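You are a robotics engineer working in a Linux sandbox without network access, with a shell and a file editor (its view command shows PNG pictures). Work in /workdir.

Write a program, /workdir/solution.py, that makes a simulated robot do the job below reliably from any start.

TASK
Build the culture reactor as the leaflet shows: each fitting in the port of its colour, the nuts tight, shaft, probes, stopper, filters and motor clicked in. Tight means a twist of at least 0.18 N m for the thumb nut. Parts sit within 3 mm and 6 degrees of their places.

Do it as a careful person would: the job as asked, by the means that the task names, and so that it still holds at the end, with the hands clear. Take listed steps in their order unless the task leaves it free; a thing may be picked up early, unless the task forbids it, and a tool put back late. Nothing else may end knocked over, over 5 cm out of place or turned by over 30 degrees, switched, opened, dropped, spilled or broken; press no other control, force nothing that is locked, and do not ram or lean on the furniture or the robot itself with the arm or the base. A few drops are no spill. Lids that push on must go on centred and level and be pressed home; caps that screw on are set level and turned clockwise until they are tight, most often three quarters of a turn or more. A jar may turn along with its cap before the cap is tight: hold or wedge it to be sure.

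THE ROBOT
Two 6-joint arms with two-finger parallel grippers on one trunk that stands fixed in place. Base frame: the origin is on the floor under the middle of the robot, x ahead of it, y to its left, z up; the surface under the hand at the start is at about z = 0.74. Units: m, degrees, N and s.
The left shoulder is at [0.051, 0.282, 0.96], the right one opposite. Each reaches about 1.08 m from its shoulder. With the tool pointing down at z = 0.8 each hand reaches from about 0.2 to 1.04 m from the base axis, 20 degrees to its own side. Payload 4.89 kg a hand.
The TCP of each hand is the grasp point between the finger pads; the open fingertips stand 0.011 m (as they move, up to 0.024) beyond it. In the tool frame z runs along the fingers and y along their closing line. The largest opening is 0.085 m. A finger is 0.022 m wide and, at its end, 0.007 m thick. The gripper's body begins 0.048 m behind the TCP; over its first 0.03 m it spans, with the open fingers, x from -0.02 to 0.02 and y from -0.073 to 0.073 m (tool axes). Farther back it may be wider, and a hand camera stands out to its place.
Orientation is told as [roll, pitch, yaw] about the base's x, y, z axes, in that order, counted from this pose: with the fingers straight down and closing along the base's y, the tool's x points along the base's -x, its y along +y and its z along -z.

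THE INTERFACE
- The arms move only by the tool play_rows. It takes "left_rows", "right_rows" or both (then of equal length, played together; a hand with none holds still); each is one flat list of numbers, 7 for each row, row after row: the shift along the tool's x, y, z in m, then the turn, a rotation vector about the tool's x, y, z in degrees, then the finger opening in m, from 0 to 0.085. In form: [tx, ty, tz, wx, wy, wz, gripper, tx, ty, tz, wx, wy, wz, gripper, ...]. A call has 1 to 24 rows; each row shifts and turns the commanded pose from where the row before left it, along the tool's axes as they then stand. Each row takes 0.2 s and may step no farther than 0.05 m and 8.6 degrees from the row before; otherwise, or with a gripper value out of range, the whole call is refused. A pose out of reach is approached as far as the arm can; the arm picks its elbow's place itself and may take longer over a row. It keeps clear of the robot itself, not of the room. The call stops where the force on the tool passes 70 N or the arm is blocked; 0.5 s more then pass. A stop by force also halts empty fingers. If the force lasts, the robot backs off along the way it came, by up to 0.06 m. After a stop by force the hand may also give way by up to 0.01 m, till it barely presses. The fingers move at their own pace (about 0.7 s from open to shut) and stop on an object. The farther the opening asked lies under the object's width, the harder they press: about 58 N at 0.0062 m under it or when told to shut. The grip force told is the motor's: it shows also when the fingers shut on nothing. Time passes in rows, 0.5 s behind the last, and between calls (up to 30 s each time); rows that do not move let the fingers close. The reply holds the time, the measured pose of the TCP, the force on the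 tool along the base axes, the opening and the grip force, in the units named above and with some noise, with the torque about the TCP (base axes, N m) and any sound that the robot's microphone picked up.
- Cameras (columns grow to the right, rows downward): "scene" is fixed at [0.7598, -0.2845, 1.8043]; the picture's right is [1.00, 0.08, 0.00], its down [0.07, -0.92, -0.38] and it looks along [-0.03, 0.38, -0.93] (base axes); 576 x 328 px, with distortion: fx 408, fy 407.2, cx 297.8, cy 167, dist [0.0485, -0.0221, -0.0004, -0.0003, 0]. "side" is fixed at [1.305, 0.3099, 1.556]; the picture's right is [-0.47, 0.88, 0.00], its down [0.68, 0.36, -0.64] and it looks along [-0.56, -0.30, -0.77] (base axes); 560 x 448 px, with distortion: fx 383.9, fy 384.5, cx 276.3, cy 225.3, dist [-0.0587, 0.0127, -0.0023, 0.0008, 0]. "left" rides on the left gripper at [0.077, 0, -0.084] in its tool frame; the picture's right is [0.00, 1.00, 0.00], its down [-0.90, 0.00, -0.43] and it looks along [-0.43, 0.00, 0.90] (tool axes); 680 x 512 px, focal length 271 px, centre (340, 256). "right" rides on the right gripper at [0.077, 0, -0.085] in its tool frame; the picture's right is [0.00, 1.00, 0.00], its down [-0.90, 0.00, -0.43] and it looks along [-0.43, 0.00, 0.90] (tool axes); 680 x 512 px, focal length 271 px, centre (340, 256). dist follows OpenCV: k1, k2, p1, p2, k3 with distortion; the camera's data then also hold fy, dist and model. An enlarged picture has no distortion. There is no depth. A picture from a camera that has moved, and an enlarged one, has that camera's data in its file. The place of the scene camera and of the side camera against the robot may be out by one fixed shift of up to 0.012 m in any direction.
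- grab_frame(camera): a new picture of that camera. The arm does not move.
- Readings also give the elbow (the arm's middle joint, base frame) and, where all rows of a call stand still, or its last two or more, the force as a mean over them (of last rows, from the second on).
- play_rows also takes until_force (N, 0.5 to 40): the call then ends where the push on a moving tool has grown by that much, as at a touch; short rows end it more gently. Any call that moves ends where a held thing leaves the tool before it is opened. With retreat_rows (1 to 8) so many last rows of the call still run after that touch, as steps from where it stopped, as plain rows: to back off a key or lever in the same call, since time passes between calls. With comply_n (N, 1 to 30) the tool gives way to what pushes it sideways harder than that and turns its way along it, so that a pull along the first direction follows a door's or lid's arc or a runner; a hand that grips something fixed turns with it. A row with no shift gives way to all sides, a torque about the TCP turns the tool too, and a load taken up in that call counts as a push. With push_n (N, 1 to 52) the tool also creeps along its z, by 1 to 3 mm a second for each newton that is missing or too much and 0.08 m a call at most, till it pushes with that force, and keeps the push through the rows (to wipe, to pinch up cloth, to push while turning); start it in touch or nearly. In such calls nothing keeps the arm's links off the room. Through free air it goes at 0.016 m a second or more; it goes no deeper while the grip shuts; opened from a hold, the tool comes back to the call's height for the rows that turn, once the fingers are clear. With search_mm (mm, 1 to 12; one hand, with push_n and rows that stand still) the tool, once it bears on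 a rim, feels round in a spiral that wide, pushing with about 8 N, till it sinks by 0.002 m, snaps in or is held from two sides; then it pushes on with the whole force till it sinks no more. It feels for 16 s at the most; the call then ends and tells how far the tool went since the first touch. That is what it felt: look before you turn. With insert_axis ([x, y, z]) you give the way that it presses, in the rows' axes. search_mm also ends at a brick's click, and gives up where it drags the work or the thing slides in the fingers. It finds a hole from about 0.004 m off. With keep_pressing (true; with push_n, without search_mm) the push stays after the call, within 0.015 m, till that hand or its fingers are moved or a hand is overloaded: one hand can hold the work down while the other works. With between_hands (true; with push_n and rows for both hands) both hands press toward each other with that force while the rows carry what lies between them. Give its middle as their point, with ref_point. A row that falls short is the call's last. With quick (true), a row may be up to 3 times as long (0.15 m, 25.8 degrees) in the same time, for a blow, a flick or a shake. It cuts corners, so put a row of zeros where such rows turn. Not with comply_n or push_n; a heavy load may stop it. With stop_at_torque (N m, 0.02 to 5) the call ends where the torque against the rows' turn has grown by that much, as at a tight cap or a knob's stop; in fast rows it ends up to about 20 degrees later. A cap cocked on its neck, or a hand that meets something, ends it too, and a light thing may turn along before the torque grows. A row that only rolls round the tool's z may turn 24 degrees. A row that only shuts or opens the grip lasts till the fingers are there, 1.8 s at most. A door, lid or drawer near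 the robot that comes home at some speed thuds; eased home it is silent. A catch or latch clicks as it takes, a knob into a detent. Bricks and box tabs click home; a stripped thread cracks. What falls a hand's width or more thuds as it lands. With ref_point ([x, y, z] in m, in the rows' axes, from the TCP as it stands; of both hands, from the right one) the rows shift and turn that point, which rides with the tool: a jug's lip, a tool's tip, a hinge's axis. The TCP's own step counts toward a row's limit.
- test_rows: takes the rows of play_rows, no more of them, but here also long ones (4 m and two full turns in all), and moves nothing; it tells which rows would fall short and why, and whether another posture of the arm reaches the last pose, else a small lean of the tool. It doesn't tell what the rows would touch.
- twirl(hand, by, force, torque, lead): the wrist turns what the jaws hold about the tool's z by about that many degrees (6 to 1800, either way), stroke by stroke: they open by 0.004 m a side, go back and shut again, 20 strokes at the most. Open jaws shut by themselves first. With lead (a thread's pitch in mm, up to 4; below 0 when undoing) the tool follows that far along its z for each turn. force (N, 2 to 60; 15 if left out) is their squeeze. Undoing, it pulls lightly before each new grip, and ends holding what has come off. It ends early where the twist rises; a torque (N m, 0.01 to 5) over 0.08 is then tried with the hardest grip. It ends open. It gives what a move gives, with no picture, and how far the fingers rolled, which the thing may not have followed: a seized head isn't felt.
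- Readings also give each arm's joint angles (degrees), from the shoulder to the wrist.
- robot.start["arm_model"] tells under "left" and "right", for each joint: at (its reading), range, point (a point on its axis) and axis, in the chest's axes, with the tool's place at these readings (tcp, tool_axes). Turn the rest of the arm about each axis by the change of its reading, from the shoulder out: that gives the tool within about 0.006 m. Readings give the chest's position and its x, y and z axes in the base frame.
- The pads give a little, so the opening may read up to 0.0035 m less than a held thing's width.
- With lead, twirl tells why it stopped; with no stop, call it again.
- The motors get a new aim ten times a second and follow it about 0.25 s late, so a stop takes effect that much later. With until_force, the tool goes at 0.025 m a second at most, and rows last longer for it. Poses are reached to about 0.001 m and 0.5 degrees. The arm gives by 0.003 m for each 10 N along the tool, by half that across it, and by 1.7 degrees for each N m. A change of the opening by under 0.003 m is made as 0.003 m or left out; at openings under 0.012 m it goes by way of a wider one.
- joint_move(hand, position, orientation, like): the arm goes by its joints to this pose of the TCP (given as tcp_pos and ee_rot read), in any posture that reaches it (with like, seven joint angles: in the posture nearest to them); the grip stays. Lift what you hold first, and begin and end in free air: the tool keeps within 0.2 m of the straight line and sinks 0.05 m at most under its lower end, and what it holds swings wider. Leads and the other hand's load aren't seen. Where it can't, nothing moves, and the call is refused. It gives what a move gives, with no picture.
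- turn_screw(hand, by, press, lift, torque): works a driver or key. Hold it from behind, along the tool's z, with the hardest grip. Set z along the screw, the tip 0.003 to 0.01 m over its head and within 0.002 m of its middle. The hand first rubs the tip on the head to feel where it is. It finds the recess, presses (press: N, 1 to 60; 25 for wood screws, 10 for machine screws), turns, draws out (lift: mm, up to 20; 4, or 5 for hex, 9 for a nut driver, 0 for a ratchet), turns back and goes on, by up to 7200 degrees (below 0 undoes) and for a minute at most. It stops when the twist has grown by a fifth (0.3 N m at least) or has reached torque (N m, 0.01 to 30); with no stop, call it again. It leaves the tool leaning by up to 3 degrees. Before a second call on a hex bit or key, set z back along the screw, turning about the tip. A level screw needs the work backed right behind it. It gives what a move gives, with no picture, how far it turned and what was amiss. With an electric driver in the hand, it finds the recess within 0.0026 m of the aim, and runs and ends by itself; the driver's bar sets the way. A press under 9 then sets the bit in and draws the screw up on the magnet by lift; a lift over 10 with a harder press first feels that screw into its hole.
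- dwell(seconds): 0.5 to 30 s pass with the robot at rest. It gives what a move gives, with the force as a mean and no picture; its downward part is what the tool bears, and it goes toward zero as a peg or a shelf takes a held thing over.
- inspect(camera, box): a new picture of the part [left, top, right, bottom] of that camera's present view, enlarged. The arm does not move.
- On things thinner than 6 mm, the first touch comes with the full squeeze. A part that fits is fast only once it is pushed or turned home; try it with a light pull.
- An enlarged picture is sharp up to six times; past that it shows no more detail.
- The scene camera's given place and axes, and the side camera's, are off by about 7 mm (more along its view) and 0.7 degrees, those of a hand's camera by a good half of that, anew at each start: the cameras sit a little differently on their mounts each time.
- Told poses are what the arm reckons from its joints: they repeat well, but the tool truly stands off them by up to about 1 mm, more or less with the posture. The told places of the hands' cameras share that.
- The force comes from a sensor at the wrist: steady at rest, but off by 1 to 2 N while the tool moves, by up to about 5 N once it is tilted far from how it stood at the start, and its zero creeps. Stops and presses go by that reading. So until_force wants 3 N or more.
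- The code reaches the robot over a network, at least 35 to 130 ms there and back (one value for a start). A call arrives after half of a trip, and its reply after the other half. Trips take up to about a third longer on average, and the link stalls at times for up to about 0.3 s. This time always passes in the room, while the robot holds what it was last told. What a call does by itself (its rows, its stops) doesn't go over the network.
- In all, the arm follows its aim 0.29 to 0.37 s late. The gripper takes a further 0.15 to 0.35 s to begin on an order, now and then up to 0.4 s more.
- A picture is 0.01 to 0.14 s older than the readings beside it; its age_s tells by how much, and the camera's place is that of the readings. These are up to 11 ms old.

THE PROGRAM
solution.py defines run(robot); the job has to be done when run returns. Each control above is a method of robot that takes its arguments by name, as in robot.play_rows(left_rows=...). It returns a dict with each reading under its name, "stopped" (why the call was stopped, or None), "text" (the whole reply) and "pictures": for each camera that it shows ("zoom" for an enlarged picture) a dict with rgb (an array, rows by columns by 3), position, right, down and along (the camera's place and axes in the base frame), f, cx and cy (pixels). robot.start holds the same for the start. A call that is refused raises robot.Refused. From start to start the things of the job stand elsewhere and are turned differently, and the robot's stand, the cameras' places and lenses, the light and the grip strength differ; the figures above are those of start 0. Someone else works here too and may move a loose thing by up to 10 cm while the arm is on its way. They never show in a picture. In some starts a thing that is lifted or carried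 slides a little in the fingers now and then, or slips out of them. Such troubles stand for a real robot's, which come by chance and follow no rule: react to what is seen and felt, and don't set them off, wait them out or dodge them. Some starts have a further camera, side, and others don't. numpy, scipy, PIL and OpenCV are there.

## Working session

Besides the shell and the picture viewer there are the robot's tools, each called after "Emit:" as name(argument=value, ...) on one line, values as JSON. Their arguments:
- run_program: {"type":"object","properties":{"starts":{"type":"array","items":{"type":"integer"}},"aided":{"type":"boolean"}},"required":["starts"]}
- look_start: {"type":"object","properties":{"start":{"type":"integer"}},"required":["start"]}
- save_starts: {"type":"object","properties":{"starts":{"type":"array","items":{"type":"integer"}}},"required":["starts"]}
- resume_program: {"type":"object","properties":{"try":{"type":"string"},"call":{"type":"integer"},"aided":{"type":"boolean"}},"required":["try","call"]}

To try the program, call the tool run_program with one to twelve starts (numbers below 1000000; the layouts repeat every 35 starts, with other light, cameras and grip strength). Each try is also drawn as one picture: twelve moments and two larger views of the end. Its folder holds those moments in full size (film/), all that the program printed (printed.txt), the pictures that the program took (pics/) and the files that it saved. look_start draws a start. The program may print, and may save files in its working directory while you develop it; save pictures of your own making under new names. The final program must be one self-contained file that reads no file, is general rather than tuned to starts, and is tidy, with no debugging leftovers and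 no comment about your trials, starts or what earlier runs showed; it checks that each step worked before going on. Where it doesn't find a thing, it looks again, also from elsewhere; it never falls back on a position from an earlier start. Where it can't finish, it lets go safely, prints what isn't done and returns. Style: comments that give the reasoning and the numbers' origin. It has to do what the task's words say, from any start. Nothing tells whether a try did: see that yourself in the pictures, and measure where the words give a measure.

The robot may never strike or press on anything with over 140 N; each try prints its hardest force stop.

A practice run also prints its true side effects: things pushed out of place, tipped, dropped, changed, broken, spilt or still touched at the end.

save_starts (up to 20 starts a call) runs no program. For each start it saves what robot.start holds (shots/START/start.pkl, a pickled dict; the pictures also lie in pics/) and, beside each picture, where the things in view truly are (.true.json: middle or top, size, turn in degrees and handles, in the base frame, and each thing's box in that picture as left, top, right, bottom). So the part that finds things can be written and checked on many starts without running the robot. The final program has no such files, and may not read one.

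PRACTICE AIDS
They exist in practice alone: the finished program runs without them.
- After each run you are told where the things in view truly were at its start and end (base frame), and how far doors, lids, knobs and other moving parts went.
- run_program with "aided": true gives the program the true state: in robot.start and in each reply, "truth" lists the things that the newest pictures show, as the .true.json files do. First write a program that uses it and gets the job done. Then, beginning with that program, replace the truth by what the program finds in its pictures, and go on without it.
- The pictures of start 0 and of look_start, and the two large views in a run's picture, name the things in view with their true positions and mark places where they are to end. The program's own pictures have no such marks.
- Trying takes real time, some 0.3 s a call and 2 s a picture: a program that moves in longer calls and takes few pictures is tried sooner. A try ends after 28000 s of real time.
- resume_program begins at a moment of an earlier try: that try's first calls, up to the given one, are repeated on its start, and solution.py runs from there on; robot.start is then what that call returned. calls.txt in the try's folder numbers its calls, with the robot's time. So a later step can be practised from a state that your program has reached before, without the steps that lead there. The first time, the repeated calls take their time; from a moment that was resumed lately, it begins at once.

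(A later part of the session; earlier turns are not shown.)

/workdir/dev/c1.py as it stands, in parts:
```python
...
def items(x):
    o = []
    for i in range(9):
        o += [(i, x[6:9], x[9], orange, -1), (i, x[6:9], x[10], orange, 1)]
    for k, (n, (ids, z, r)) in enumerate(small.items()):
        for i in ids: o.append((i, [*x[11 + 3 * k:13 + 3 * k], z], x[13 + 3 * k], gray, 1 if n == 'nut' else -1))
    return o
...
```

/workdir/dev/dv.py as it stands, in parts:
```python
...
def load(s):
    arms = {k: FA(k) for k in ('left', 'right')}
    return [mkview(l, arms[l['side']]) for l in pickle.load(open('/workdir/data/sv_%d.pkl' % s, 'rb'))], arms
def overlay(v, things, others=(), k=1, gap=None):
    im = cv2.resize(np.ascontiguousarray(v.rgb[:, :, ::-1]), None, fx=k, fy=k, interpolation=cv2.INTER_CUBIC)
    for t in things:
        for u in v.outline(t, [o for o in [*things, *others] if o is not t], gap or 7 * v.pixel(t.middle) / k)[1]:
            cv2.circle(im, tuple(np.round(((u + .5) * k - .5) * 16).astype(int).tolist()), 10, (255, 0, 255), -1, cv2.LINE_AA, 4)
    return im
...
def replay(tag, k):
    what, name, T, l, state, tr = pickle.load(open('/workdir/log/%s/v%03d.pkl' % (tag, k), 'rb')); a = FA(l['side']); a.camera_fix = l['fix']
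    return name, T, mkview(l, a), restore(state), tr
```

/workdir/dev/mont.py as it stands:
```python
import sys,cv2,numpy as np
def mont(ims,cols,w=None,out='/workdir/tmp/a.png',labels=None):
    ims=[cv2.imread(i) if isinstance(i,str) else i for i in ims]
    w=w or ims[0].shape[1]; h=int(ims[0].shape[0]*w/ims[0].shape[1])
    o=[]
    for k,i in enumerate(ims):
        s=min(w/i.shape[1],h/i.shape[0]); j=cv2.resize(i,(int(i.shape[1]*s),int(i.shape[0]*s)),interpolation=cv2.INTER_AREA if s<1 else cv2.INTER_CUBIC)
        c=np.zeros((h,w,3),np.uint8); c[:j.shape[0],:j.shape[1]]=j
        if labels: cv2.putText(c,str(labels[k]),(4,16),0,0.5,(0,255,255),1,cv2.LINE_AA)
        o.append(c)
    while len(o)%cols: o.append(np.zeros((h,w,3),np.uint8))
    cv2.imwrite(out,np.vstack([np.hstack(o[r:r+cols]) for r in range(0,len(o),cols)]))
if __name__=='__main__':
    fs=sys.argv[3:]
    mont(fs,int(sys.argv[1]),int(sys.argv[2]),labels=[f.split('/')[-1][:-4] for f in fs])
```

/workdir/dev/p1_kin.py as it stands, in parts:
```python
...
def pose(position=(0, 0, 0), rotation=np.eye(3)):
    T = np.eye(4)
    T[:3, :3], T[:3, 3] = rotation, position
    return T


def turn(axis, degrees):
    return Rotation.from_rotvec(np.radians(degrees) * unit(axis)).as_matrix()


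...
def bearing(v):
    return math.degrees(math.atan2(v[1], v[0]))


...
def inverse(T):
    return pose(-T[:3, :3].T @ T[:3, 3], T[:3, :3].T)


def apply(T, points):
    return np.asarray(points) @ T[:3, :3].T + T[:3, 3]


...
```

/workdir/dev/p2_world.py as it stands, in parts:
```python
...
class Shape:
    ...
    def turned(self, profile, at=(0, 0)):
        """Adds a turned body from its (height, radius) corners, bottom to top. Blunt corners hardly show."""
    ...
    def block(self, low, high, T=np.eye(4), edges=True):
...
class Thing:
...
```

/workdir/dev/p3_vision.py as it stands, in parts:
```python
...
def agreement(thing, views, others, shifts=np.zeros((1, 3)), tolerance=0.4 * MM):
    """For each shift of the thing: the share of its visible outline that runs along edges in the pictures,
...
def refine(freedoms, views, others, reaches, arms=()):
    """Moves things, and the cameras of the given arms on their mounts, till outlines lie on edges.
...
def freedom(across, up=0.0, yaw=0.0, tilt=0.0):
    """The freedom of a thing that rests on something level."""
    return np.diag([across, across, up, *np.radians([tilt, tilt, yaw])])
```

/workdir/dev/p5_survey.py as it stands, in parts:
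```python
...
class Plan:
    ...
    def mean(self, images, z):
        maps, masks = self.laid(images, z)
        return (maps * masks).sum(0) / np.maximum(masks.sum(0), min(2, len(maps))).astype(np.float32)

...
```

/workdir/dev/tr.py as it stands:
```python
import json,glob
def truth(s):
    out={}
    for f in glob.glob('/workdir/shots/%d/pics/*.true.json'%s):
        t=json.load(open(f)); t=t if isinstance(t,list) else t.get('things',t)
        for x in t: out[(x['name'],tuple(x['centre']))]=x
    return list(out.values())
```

```bash
cd /workdir/log; cut -c1-200 018_start7/log.txt | grep -v stroke | grep -v '    off' | awk '/stage 18/{f=1} f' | head -50; echo; cut -c1-200 018_start9/log.txt | grep -v stroke | grep -v '    off' | awk '/stage 17/{f=1} f' | head -50
```

```text
747/1270s == stage 18 motor cpu 60
750/1276s fit motor [775.3, -72.7, 759.1] by [1.5, -0.4, 0.1] tilt 90.0 agree 0.55 #112
750/1276s relocate motor left [660.0, 355.0] lean 60
753/1283s fit motor [775.2, -72.6, 759.3] by [-0.0, 0.1, 0.2] tilt 90.0 agree 0.58 #113
756/1288s grip 38.8 ([-0.8, 0.4, -4.0], [-0.1, 0.0, -0.0]) [0.8 0.6 2. ]
758/1293s      heard: thud
758/1293s     stop [766.7, -82.5, 1105.3] aim [-1.2, 0.5, 17.7] [0.4 1.  0.4] [-0.17  0.1  -0.03] stopped in row 11 (left hand): the held thing left the tool; the commanded pose is now the
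758/1293s TROUBLE the motor slipped out of the fingers
789/1341s   found motor [914.6, 121.6, 759.0] tilt 90 gain 0.157
789/1341s survey [('rack', [701.7, 40.6]), ('base', [816.9, 191.4]), ('leafl', [1172.1, 218.4]), ('holde', [604.0, 123.3]), ('head ', [826.8, 182.1])]  []
793/1358s fit motor [916.5, 122.0, 759.0] by [1.9, 0.4, 0.0] tilt 90.0 agree 0.63 #114
793/1358s relocate motor left [660.0, 355.0] lean 52
793/1358s TROUBLE there is no clear way for the hand
796/1367s fit motor [916.5, 122.0, 759.1] by [0.0, 0.0, 0.0] tilt 90.0 agree 0.63 #115
796/1367s relocate motor left [660.0, 355.0] lean 52
796/1367s TROUBLE there is no clear way for the hand
815/1404s base [816.9, 191.4, 740.0] -132.83 ([0.0, -0.0, 0.0], [0.0, 0.0, 0.2]) agree 0.69 0.59 ([-1.3, 4.9, 5.6], [0.2, 0.1, -0.3]) #116 #117 #118 #119 #120 true-seen [1.1, -0.4, 0.0] tilt 0
820/1415s fit motor [916.2, 121.7, 759.1] by [-0.3, -0.3, 0.0] tilt 90.0 agree 0.58 #121
820/1415s relocate motor left [660.0, 355.0] lean 60
820/1415s TROUBLE there is no clear way for the hand
823/1424s fit motor [916.3, 122.0, 759.2] by [0.1, 0.2, 0.1] tilt 90.0 agree 0.59 #122
823/1424s relocate motor left [660.0, 355.0] lean 60
823/1424s TROUBLE there is no clear way for the hand
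826/1433s fit motor [916.4, 122.1, 759.2] by [0.1, 0.2, 0.1] tilt 90.0 agree 0.60 #123
826/1433s relocate motor left [660.0, 355.0] lean 52
826/1433s TROUBLE there is no clear way for the hand
829/1442s fit motor [916.3, 122.0, 759.3] by [-0.1, -0.1, 0.1] tilt 90.0 agree 0.60 #124
829/1442s relocate motor left [660.0, 355.0] lean 60
829/1442s TROUBLE there is no clear way for the hand
829/1442s Traceback (most recent call last):
  File "/workdir/dev/devrun.py", line 50, in main
    write('== stage', k, getattr(stage, 'args', [''])[0], 'cpu %.0f' % time.process_time()); stage()
                                                                                             ~~~~~^^
  File "/workdir/dev/p7_job.py", line 287, in step
    raise Trouble(f'the {name} could not be fitted')
p4_arm.Trouble: the motor could not be fitted

829/1442s end cpu 116 mem 365

661/1144s == stage 17 filter cpu 70
664/1148s fit filter [500.6, 32.8, 763.6] by [-2.3, -0.8, 0.1] tilt 0.3 agree 0.81 #97
664/1148s pick filter lean 0 [-0.0, 0.0, 36.6]
667/1151s fit filter [500.9, 32.8, 763.8] by [0.4, 0.0, 0.2] tilt 0.6 agree 0.79 #98
670/1156s grip 25.1 ([-0.2, 1.2, -0.9], [0.0, 0.0, -0.1]) [-2.3  2.1  5. ]
676/1164s hold 0.22 ([-0.1, -0.1, -0.1], [-0.6, 0.6, -0.0]) slid 0.36 ([-8.4, -8.4, -0.8], [-14.1, 14.4, 0.1]) #99
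679/1167s hold 0.35 ([0.6, 0.8, 0.0], [0.9, -0.6, -0.1]) slid 0.41 ([3.1, 3.5, 3.1], [5.2, -5.0, -0.1]) #100
681/1168s sight air pipe ([-0.2, -0.5, 0.0], [0.0, 0.0, 0.0]) agree 0.24 of 174 #101 true-seen [-0.9, 0.2, -0.5] tilt 0
681/1168s TROUBLE the air pipe is not where it was
719/1219s survey [('rack', [528.0, -97.4]), ('base', [723.8, 30.1]), ('leafl', [942.6, -203.9]), ('holde', [459.8, 27.6]), ('head ', [738.2, 28.3])]  []
735/1251s base [722.9, 30.3, 740.0] -96.38 ([-0.9, 0.2, 0.0], [0.0, 0.0, 0.5]) agree 0.71 0.62 ([-1.6, 1.4, -0.8], [-0.1, 0.2, 0.2]) #102 #103 #104 #105 #106 true-seen [0.1, 0.7, 0.0] tilt 0
739/1257s hold 0.36 ([-0.3, -0.2, -0.0], [-0.1, 0.2, -0.0]) slid 0.45 ([-2.6, -3.3, -11.1], [-5.5, 4.1, -0.1]) #107
741/1258s sight air pipe ([-0.7, -0.7, 0.0], [0.0, 0.0, 0.0]) agree 0.19 of 242 #108 true-seen [-0.7, 0.6, -0.5] tilt 0
741/1258s TROUBLE the air pipe is not where it was
770/1304s survey [('rack', [528.0, -97.4]), ('base', [723.0, 29.8]), ('leafl', [942.6, -203.9]), ('holde', [459.8, 27.6]), ('head ', [737.4, 28.2])]  []
770/1304s put down filter [741.9, 211.9, 741.3]
773/1312s hold 0.57 ([-0.1, 0.2, -0.0], [0.3, -0.3, -0.3]) slid 0.53 ([0.1, 0.1, 0.9], [-0.0, 0.0, -0.2]) #109
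774/1314s   down 12.0 ([-1.1, -0.2, 6.3], [-0.2, 0.2, 0.2]) [-1.  -0.6 -0.2] None 
775/1315s   down 3.0 ([-1.0, -0.1, 2.4], [-0.3, 0.3, 0.2]) [-2.5 -0.7  5. ] None 
776/1316s     stop [760.8, 231.6, 770.0] aim [2.6, 0.3, 3.6] [-1.2 -0.7  0.3] [ 0.04 -0.08  0.  ] stopped in row 2 (left hand): the force on the tool changed by as much as was asked; the c
776/1316s   down -2.5 ([-0.9, -0.0, 2.3], [-0.4, 0.4, 0.1]) [-1.2 -0.7  0.3] STOP 
796/1350s base [723.0, 30.2, 740.0] -96.29 ([-0.0, 0.4, 0.0], [0.0, 0.0, -0.3]) agree 0.71 0.60 ([-1.2, 0.7, -0.9], [-0.3, 0.1, 0.2]) #110 #111 #112 #113 #114 true-seen [0.0, 0.8, 0.0] tilt 0
796/1350s TROUBLE there is no way to bring the filter to its place
812/1380s base [722.9, 30.3, 740.0] -96.23 ([-0.1, 0.0, 0.0], [0.0, 0.0, 0.1]) agree 0.71 0.60 ([-1.0, 0.5, -1.1], [-0.3, 0.1, 0.1]) #115 #116 #117 #118 #119 true-seen [0.1, 0.7, 0.0] tilt 0
812/1380s TROUBLE there is no way to bring the filter to its place
812/1380s TROUBLE there is no way to bring the filter to its place
812/1380s TROUBLE there is no way to bring the filter to its place
812/1380s TROUBLE there is no way to bring the filter to its place
812/1380s Traceback (most recent call last):
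  File "/workdir/dev/devrun.py", line 50, in main
    write('== stage', k, getattr(stage, 'args', [''])[0], 'cpu %.0f' % time.process_time()); stage()
                                                                                             ~~~~~^^
  File "/workdir/dev/p7_job.py", line 287, in step
    raise Trouble(f'the {name} could not be fitted')
p4_arm.Trouble: the filter could not be fitted

812/1380s end cpu 97 mem 374
```

```bash
cd /workdir/dev; python mont.py 3 1500 ../log/018_start7/026.jpg ../log/018_start7/027.jpg ../log/018_start7/028.jpg ../log/018_start9/098.jpg ../log/018_start9/099.jpg ../log/018_start9/101.jpg && echo ok
```

```text
ok
```

View /workdir/tmp/a.png

```text
read_image /workdir/tmp/a.png failed: ret.returncode=1, ret.stderr=b'convert: the picture is 4500x2258 pixels; each side may be at most 4096\n'
```

```bash
cd /workdir/dev; python mont.py 3 520 ../log/018_start7/026.jpg ../log/018_start7/027.jpg ../log/018_start7/028.jpg ../log/018_start9/098.jpg ../log/018_start9/099.jpg ../log/018_start9/101.jpg && echo ok
```

```text
ok
```

View /workdir/tmp/a.png

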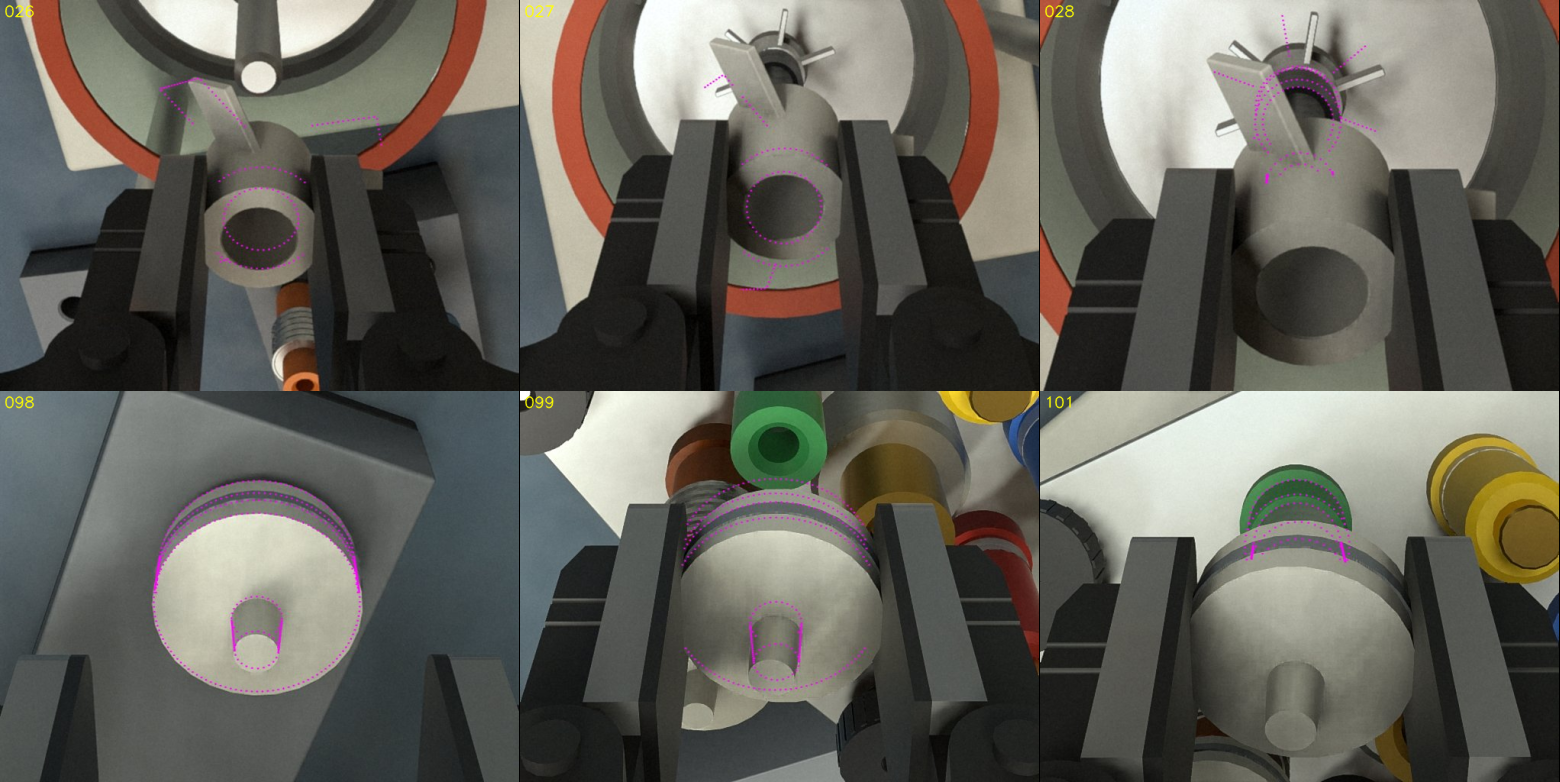

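```bash
cd /workdir/log; grep -h " hold " 018_*/log.txt | wc -l; for d in 018_*; do grep " hold " $d/log.txt | awk -v d=$d '{ if ($3 < 0.47) print d, $0}' | cut -c1-200; done; grep -h "slipped\|thud" 018_*/log.txt | cut -c1-100; ls /workdir/runs | tail -8; ls /workdir/runs/018_start7 | head
```

```text
138
018_start0 94/156s hold 0.42 ([0.0, -0.3, -0.1], [0.2, 0.1, 1.1]) slid 0.42 ([0.0, -0.6, -0.4], [-0.1, 0.1, 1.2]) #13 true-seen [-0.4, -0.5, 0.3] tilt 0
018_start0 142/218s hold 0.38 ([-0.1, -0.3, -0.2], [-0.2, 0.1, -0.6]) slid 0.38 ([-0.3, -1.0, -0.8], [-0.8, 0.3, -0.1]) #23 true-seen [2.6, 0.1, 0.3] tilt 0
018_start22 147/243s hold 0.35 ([-0.2, -0.2, -0.1], [-0.0, 0.4, 0.1]) slid 0.35 ([-0.4, -0.5, -0.4], [-0.4, 0.7, 0.1]) #15 true-seen [1.0, 0.9, -0.3] tilt 0
018_start7 161/245s hold 0.08 ([0.9, 0.6, -0.2], [0.4, -0.5, -0.4]) slid 0.40 ([-9.8, -7.0, -3.4], [-11.2, 15.4, -0.0]) #26 true-seen [0.8, 1.8, 3.6] tilt 2
018_start7 164/247s hold 0.26 ([0.5, 0.5, -0.1], [1.0, -1.2, 0.1]) slid 0.30 ([-0.3, -0.3, -3.3], [-0.1, -0.1, 0.7]) #27 true-seen [6.8, 6.2, 9.9] tilt 21
018_start7 225/333s hold 0.15 ([0.2, 0.5, -0.0], [0.6, -0.2, 0.9]) slid 0.25 ([-1.8, -8.2, 2.6], [-11.4, 2.5, 0.2]) #34 true-seen [1.6, 7.9, 10.7] tilt 23
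018_start7 268/392s hold 0.27 ([-0.0, 0.3, -0.0], [0.4, -0.1, 0.3]) slid 0.29 ([-5.8, -9.8, -16.1], [-13.7, 8.1, 0.2]) #36 true-seen [3.7, 8.0, 9.9] tilt 22
018_start7 700/1205s hold 0.28 ([0.2, -0.5, 0.5], [-0.0, -1.8, -2.5]) slid 0.30 ([0.1, 0.1, 0.7], [0.6, -1.9, -2.8]) #104
018_start7 731/1249s hold 0.44 ([0.3, -0.1, 0.4], [-0.1, 0.3, 0.4]) slid 0.43 ([0.0, 0.0, 0.5], [-0.1, 0.5, 0.4]) #109
018_start9 676/1164s hold 0.22 ([-0.1, -0.1, -0.1], [-0.6, 0.6, -0.0]) slid 0.36 ([-8.4, -8.4, -0.8], [-14.1, 14.4, 0.1]) #99
018_start9 679/1167s hold 0.35 ([0.6, 0.8, 0.0], [0.9, -0.6, -0.1]) slid 0.41 ([3.1, 3.5, 3.1], [5.2, -5.0, -0.1]) #100
018_start9 739/1257s hold 0.36 ([-0.3, -0.2, -0.0], [-0.1, 0.2, -0.0]) slid 0.45 ([-2.6, -3.3, -11.1], [-5.5, 4.1, -0.1]) #107
758/1293s      heard: thud
758/1293s TROUBLE the motor slipped out of the fingers
016_start26
017_start26
018_start0
018_start22
018_start26
018_start3
018_start7
018_start9
calls.txt
film
film.png
pics
printed.txt
solution.py
```

```bash
cd /workdir/dev; cat > /tmp/q.py <<'E'
from dv import *
np.set_printoptions(precision=2, suppress=True)
for k in (25, 26, 27, 28, 34, 35, 36):
    name, T, v, w, tr = replay('018_start7', k)
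    t = [t for t in tr if t['name'].endswith('plastic impeller')]
    if t:
        t = t[0]; print(k, name, mm(apply(inverse(v.hand.T), t['centre'])), {a: b for a, b in t.items() if a not in ('name', 'box')}, 'hand yaw %.1f' % bearing(-v.hand.T[:3, 0]))
E
python /tmp/q.py 2>&1 || PYTHONPATH=. python /tmp/q.py
```

```text
Traceback (most recent call last):
  File "/tmp/q.py", line 1, in <module>
    from dv import *
ModuleNotFoundError: No module named 'dv'Traceback (most recent call last):
  File "/tmp/q.py", line 1, in <module>
    from dv import *
  File "/workdir/dev/dv.py", line 3, in <module>
    from p5_survey import *
  File "/workdir/dev/p5_survey.py", line 1, in <module>
    from p4_arm import *
  File "/workdir/dev/p4_arm.py", line 1, in <module>
    from p3_vision import *
  File "/workdir/dev/p3_vision.py", line 1, in <module>
    from p2_world import *
  File "/workdir/dev/p2_world.py", line 1, in <module>
    from p1_kin import *
  File "/workdir/dev/p1_kin.py", line 5, in <module>
    import cv2
ModuleNotFoundError: No module named 'cv2'
```

```bash
cd /workdir/dev; cat > /workdir/dev/py <<'E'
#!/bin/bash
OMP_NUM_THREADS=1 OPENBLAS_NUM_THREADS=1 PYTHONPATH=/workdir/dev:$PYTHONPATH exec timeout ${T:-560} python "$@"
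E
chmod +x py; ./py /tmp/q.py
```

```text
25 plastic impeller [2.6, -2.6, 67.0] {'centre': [0.713, 0.405, 0.75], 'size': [0.033, 0.038, 0.019], 'yaw': 87.0, 'tilt': 0, 'foot_top_z': [0.74, 0.759]} hand yaw -130.8
26 plastic impeller [3.5, -1.1, 23.5] {'centre': [0.818, 0.194, 0.932], 'size': [0.033, 0.038, 0.019], 'yaw': 59.0, 'tilt': 2, 'foot_top_z': [0.921, 0.942]} hand yaw -143.4
27 plastic impeller [4.1, -1.2, 24.6] {'centre': [0.824, 0.198, 0.938], 'size': [0.033, 0.038, 0.019], 'yaw': 60.0, 'tilt': 21, 'foot_top_z': [0.921, 0.955]} hand yaw -143.2
28 stirrer shaft [4.1, -1.2, 24.6] {'centre': [0.824, 0.198, 0.938], 'size': [0.033, 0.038, 0.019], 'yaw': 60.0, 'tilt': 21, 'foot_top_z': [0.921, 0.955]} hand yaw -143.2
34 plastic impeller [3.5, -0.6, 23.3] {'centre': [0.819, 0.2, 0.939], 'size': [0.033, 0.038, 0.019], 'yaw': 101.0, 'tilt': 23, 'foot_top_z': [0.921, 0.956]} hand yaw -103.1
35 stirrer shaft [3.5, -0.5, 23.4] {'centre': [0.819, 0.2, 0.939], 'size': [0.033, 0.038, 0.019], 'yaw': 101.0, 'tilt': 23, 'foot_top_z': [0.921, 0.956]} hand yaw -103.1
36 plastic impeller [4.0, -1.4, 24.2] {'centre': [0.679, 0.498, 0.791], 'size': [0.033, 0.038, 0.019], 'yaw': 83.0, 'tilt': 22, 'foot_top_z': [0.774, 0.809]} hand yaw -120.8
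```

```bash
cd /workdir/dev; cat > t9.py <<'E'
"""list all logged views of a kind of check, per part"""
from dv import *
import glob, re, collections
def views(what, pat='*'):
    for d in sorted(glob.glob('/workdir/log/%s' % pat)):
        for l in open(d + '/log.txt'):
            m = re.match(r'\S+ %s .*#(\d+)' % what, l)
            if m: yield d.split('/')[-1], int(m.group(1)), l
if __name__ == '__main__':
    S = collections.defaultdict(list)
    for tag, k, l in views(sys.argv[1], sys.argv[2]):
        name = pickle.load(open('/workdir/log/%s/v%03d.pkl' % (tag, k), 'rb'))[1]
        S[name].append(re.search(r'(?:hold|agree) (-?[\d.]+)', l).group(1))
    for n, s in S.items(): print(n, ' '.join(sorted(s)))
E
./py t9.py hold '018*'; echo; ./py t9.py sight '018*'; echo; ./py t9.py confirm '018*'; echo;  ./py t9.py fit '018*'
```

```text
stirrer shaft 0.56 0.61 0.66 0.71 0.73 0.76
steel impeller 0.35 0.42 0.50 0.52 0.70 0.70 0.72 0.89
spacer sleeve 0.55 0.62 0.65 0.84 0.84 0.87
plastic impeller 0.08 0.15 0.26 0.27 0.38 0.47 0.49 0.50 0.52 0.53 0.57
head plate 0.78 0.82 0.87 0.90 0.90
thumb nut 0.62 0.65 0.66 0.68 0.72 0.73 0.73 0.75 0.76 0.77 0.78 0.78 0.82 0.82 0.83 0.84 0.85
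drive coupling 0.58 0.61 0.62 0.72 0.85
blanking stopper 0.56 0.58 0.58 0.58 0.62 0.64 0.68 0.69
temperature probe 0.52 0.59 0.73 0.79 0.79
oxygen probe 0.62 0.68 0.77 0.77 0.81
acidity probe 0.57 0.59 0.60 0.66 0.71
vent condenser 0.58 0.63 0.66 0.68 0.72
air pipe 0.67 0.70 0.78 0.79 0.83
filter 0.22 0.28 0.35 0.36 0.44 0.47 0.48 0.48 0.52 0.53 0.53 0.57 0.59 0.60
motor 0.65 0.67 0.69 0.69 0.69 0.71 0.71 0.71 0.72 0.73 0.73 0.74 0.74 0.74 0.74 0.75 0.75 0.75 0.76 0.76 0.76 0.76 0.76 0.76 0.76 0.76 0.77 0.77 0.77 0.78 0.78 0.78 0.80

base 0.00 0.62 0.63 0.68 0.70 0.73 0.74 0.75 0.75 0.76 0.77 0.77 0.77 0.78 0.79 0.80 0.81 0.81 0.81 0.82 0.84 0.86 0.88 0.88 0.90 0.93
stirrer shaft 0.17 0.17 0.46 0.60 0.70 0.70 0.71 0.73 0.73 0.73 0.74 0.74 0.75 0.76 0.76 0.76 0.76 0.77 0.79 0.80 0.83 0.84 0.84 0.84 0.85
head plate 0.56 0.57 0.57 0.57 0.57 0.59 0.59 0.63 0.63 0.64 0.65 0.65 0.65 0.66 0.66 0.66 0.66 0.67 0.67 0.67 0.68 0.68 0.68 0.69 0.69 0.69 0.69 0.70 0.70 0.70 0.71 0.71 0.71 0.72 0.72 0.72 0.73 0.74 0.74 0.74 0.74 0.75 0.75 0.75 0.76 0.76 0.76 0.77 0.78 0.79 0.82
vent condenser 0.42 0.49 0.51 0.61 0.62
air pipe 0.00 0.19 0.24 0.42 0.51 0.53

stirrer shaft 0.53 0.59 0.66 0.74 0.79 0.90
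steel impeller 0.51 0.55 0.55 0.57 0.57 0.58
spacer sleeve 0.76 0.77 0.79 0.82 0.83 0.85
plastic impeller 0.44 0.45 0.45 0.47 0.49 0.50
head plate 0.82 0.84 0.86 0.90 0.92
thumb nut 0.67 0.72 0.73 0.74 0.74 0.75 0.77 0.77 0.77 0.77 0.78 0.79 0.80 0.81 0.82
drive coupling 0.63 0.65 0.67 0.80 0.83
blanking stopper 0.64 0.67 0.67 0.67 0.72
temperature probe 0.67 0.72 0.79 0.82 0.86
oxygen probe 0.64 0.64 0.69 0.80 0.80
acidity probe 0.64 0.66 0.67 0.76 0.79
vent condenser 0.53 0.55 0.72 0.72 0.76
air pipe 0.66 0.71 0.72 0.76 0.78
filter 0.46 0.53 0.59 0.62 0.67 0.68 0.72 0.72 0.76

stirrer shaft 0.50 0.51 0.55 0.60 0.61 0.66 0.69 0.74 0.81 0.83 0.86 0.87
steel impeller 0.67 0.70 0.71 0.71 0.73 0.76 0.78 0.78 0.80 0.83 0.83 0.85 0.91 0.91 0.91 0.91 0.91 0.92
spacer sleeve -0.02 0.74 0.82 0.82 0.83 0.84 0.84 0.85 0.85 0.85 0.86 0.86 0.88 0.89
plastic impeller 0.71 0.71 0.73 0.74 0.74 0.76 0.76 0.76 0.77 0.77 0.77 0.77 0.78 0.78 0.79 0.79
head plate -0.01 0.86 0.88 0.90 0.92 0.92 0.93 0.93 0.94 0.95 0.96 0.96
thumb nut 0.04 0.58 0.59 0.60 0.60 0.61 0.62 0.62 0.64 0.64 0.64 0.65 0.65 0.65 0.65 0.65 0.65 0.65 0.66 0.66 0.66 0.66 0.67 0.68 0.68 0.69 0.71 0.71 0.71 0.72 0.73 0.73 0.73 0.75 0.75 0.76
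drive coupling 0.77 0.78 0.79 0.79 0.84 0.90 0.90 0.95 0.95 0.96
blanking stopper 0.56 0.65 0.67 0.67 0.68 0.70 0.71 0.72 0.73 0.73 0.73 0.73 0.74 0.75 0.75 0.80
temperature probe 0.70 0.72 0.73 0.75 0.76 0.76 0.76 0.76 0.78 0.78
oxygen probe 0.59 0.61 0.73 0.73 0.74 0.74 0.75 0.76 0.76 0.76
acidity probe 0.66 0.68 0.69 0.72 0.73 0.73 0.73 0.74 0.75 0.77
vent condenser 0.67 0.68 0.69 0.70 0.72 0.72 0.72 0.74 0.76 0.76
air pipe 0.67 0.70 0.71 0.72 0.76 0.78 0.81 0.81 0.83 0.85
filter -0.02 0.44 0.54 0.55 0.57 0.59 0.59 0.59 0.60 0.65 0.67 0.71 0.71 0.71 0.73 0.73 0.73 0.73 0.73 0.74 0.74 0.76 0.79 0.81
motor 0.55 0.58 0.58 0.59 0.60 0.60 0.61 0.61 0.61 0.63 0.63 0.64 0.65 0.66 0.67 0.67 0.67 0.67 0.68 0.69 0.69 0.70 0.70 0.71 0.71 0.71 0.72 0.72 0.72 0.73 0.74 0.74 0.75 0.76 0.76 0.76 0.77 0.78
```

```bash
cd /workdir/dev; for s in 0 3 9 26; do grep -E "(fit|confirm) plastic" ../log/018_start$s/log.txt | grep -o '#[0-9]*' | tr '\n' ' '; done; python mont.py 3 560 ../log/018_start3/021.jpg ../log/018_start3/022.jpg ../log/018_start3/023.jpg ../log/018_start3/025.jpg ../log/018_start7/025.jpg ../log/018_start7/043.jpg && echo ok
```

```text
#21 #22 #25 #21 #22 #25 #24 #25 #28 #27 #28 #31 ok
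```

View /workdir/tmp/a.png

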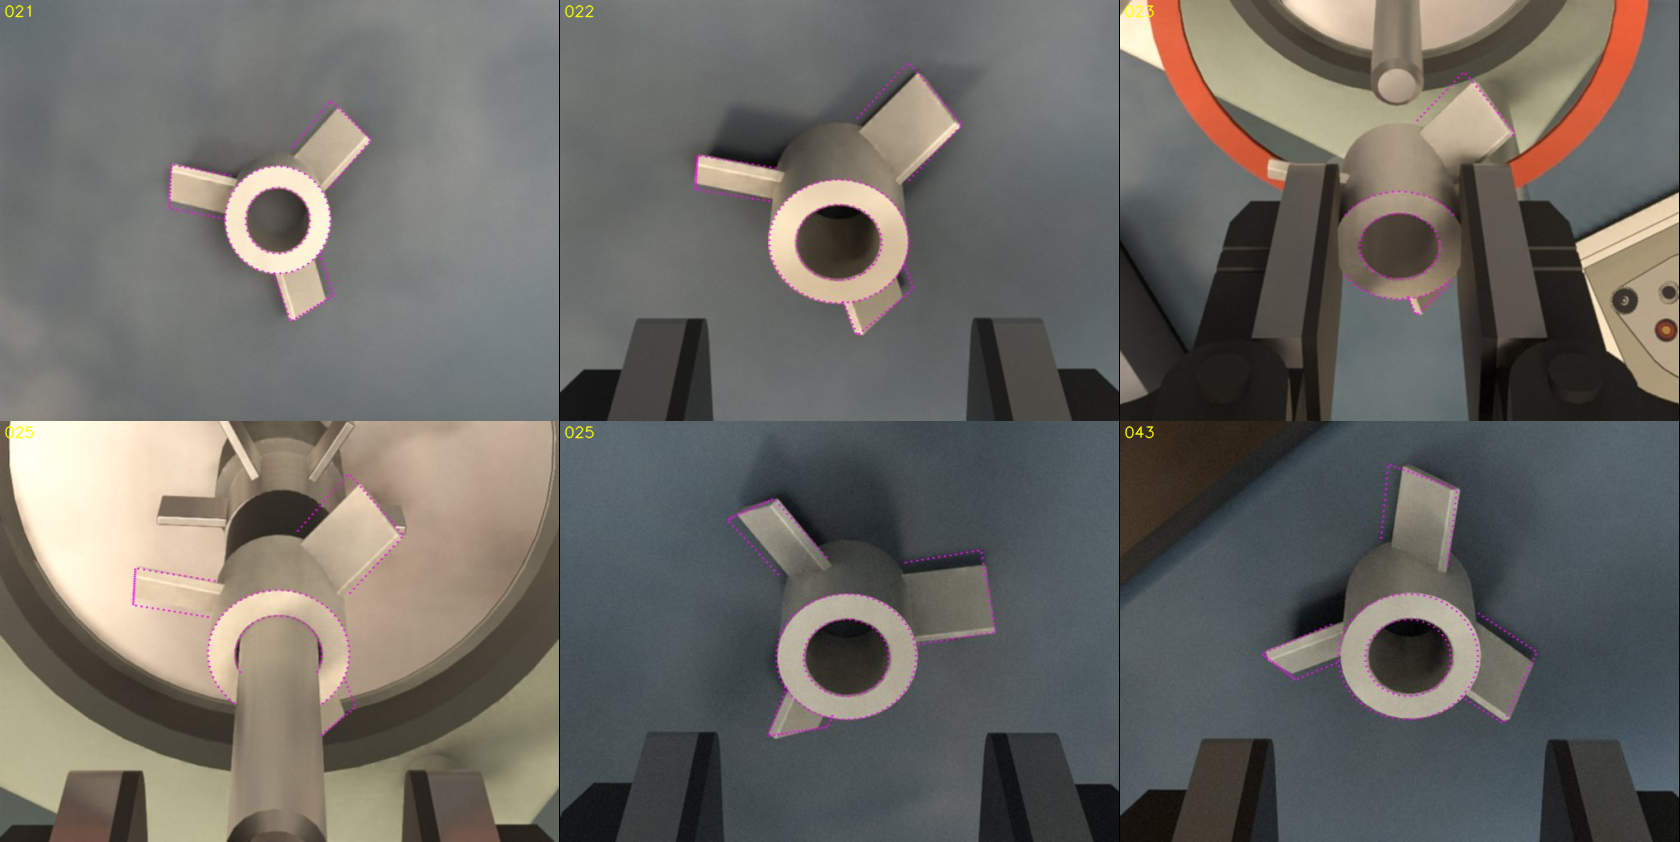

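```bash
cd /workdir/dev; cat > t10.py <<'E'
"""fit model sizes to logged views"""
from t9 import *
cv2.setNumThreads(1)
def data(name, what='fit', n=8):
    out = []
    for tag, k, l in views(what, '018*'):
        if name in l and float(re.search(r'agree (-?[\d.]+)', l).group(1)) > .4:
            nm, T, v, w, tr = replay(tag, k); out.append((T, v, [t for t in w.things if t.name != name]))
    return out[1::2][:n]
def score(name, shape, D, keep=False):
    s = []
    for i, (T, v, others) in enumerate(D):
        t = Thing(name, shape, T); refine({t: freedom(1 * MM, .1 * MM, 3)}, [v], others, (.6 * MM, .3 * MM))
        s.append(agreement(t, [v], others, tolerance=.25 * MM)[0][0])
        if keep: D[i] = (t.T, v, others)
    return np.mean(s)
def tune(name, f, p, steps, D):
    best = score(name, f(*p), D, True); print(p, best)
    for k in (1, .5, .25):
        for i in list(range(len(p))) * 2:
            for sg in (1, -1):
                for _ in range(4):
                    q = list(p); q[i] += sg * k * steps[i]; s = score(name, f(*q), D)
                    if s <= best: break
                    p, best = q, s
        best = score(name, f(*p), D, True); print(np.round(p, 2), '%.3f' % best, flush=True)
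    return p
def imp(n):
    def f(chord, thick, pitch, z, out):
        s = Shape().turned([(0, 9), (19, 9)]).rim(19, 5.5)
        for a in np.arange(n) * 360 / n:
            s.block((8, -thick / 2, -chord / 2), (out, thick / 2, chord / 2), pose((0, 0, z * MM), turn(UP, a) @ turn((1, 0, 0), pitch)))
        return s
    return f
if __name__ == '__main__':
    name = sys.argv[1]; D = data(name)
    f, p = (imp(3), [10, 1.5, 45, 5, 20]) if 'plastic' in name else (imp(6), [10, 1.5, 0, 5, 20])
    p = tune(name, f, p, [.8, .4, 4, .5, .4], D)
    for i, (T, v, o) in enumerate(D[:3]): cv2.imwrite('/workdir/tmp/%s%d.jpg' % (name[0], i), overlay(v, [Thing(name, f(*p), T)], o))
E
(./py t10.py 'plastic impeller' > /tmp/o1 2>&1 &  ./py t10.py 'steel impeller' > /tmp/o2 2>&1; wait); cat /tmp/o1 /tmp/o2; python mont.py 3 560 ../tmp/p[012].jpg ../tmp/s[012].jpg
```

```text
[10, 1.5, 45, 5, 20] 0.7320248793140771
[ 9.2  1.5 41.   5.5 20. ] 0.828
[ 9.6   1.7  39.    5.25 20.  ] 0.842
[ 9.8   1.6  39.    5.38 19.9 ] 0.843
[10, 1.5, 0, 5, 20] 0.6887081785808662
[ 9.2  1.5  0.   5.5 20. ] 0.694
[ 9.6   1.5   0.    5.25 20.  ] 0.696
[ 9.6   1.5   0.    5.25 19.9 ] 0.698
```

View /workdir/tmp/a.png

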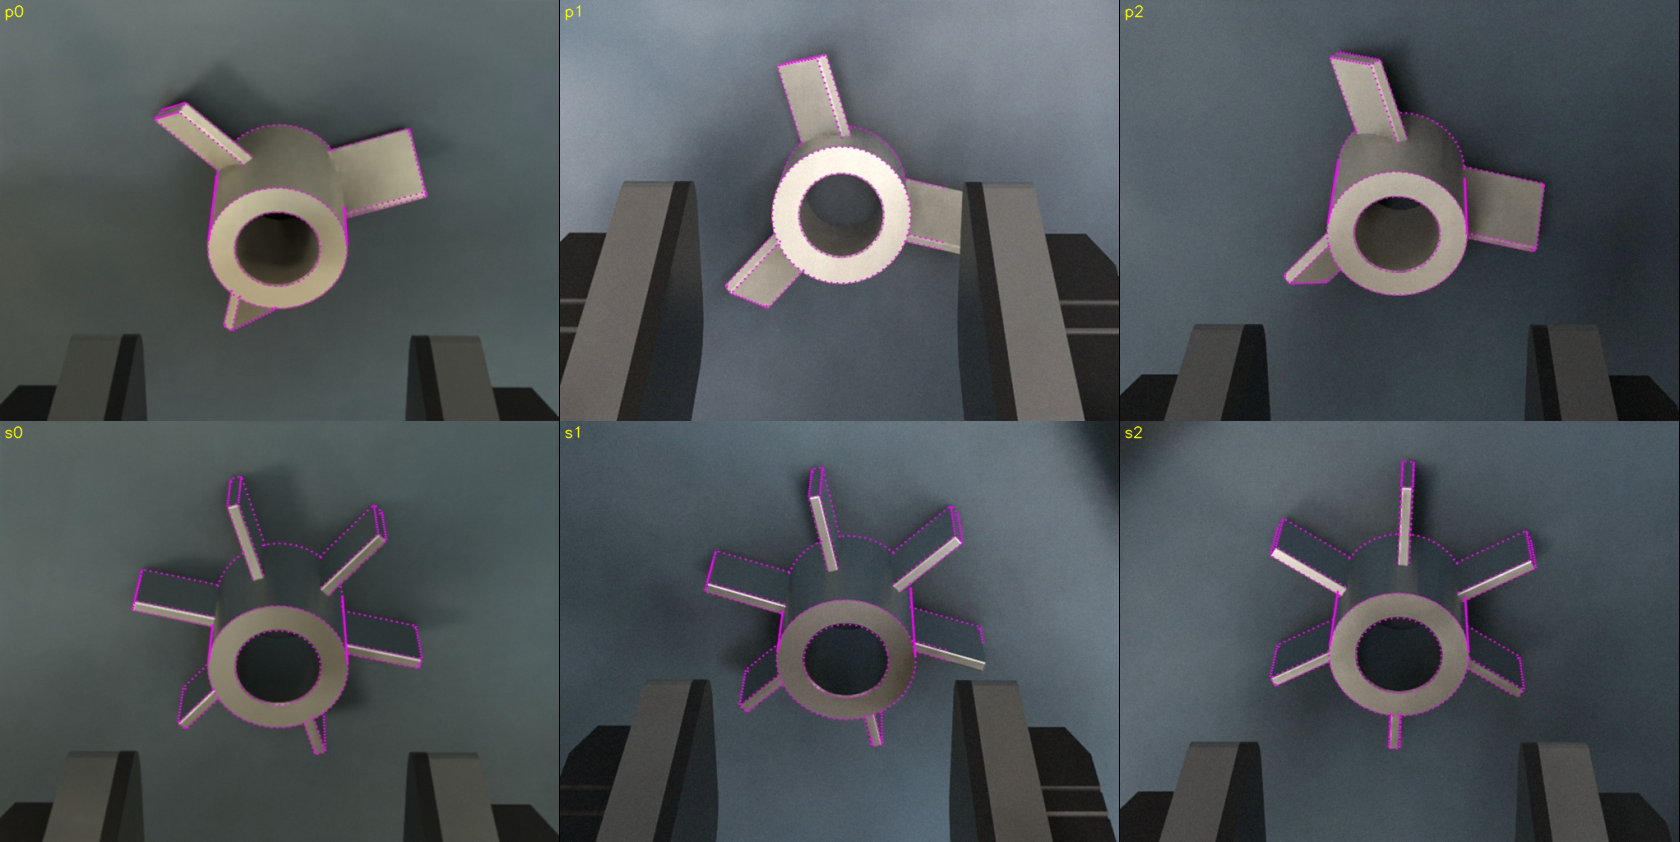

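```bash
cd /workdir/dev; python mont.py 3 560 ../log/018_start3/085.jpg ../log/018_start3/086.jpg ../log/018_start3/087.jpg ../log/018_start3/091.jpg ../log/018_start7/104.jpg ../log/018_start7/109.jpg && echo ok
```

```text
ok
```

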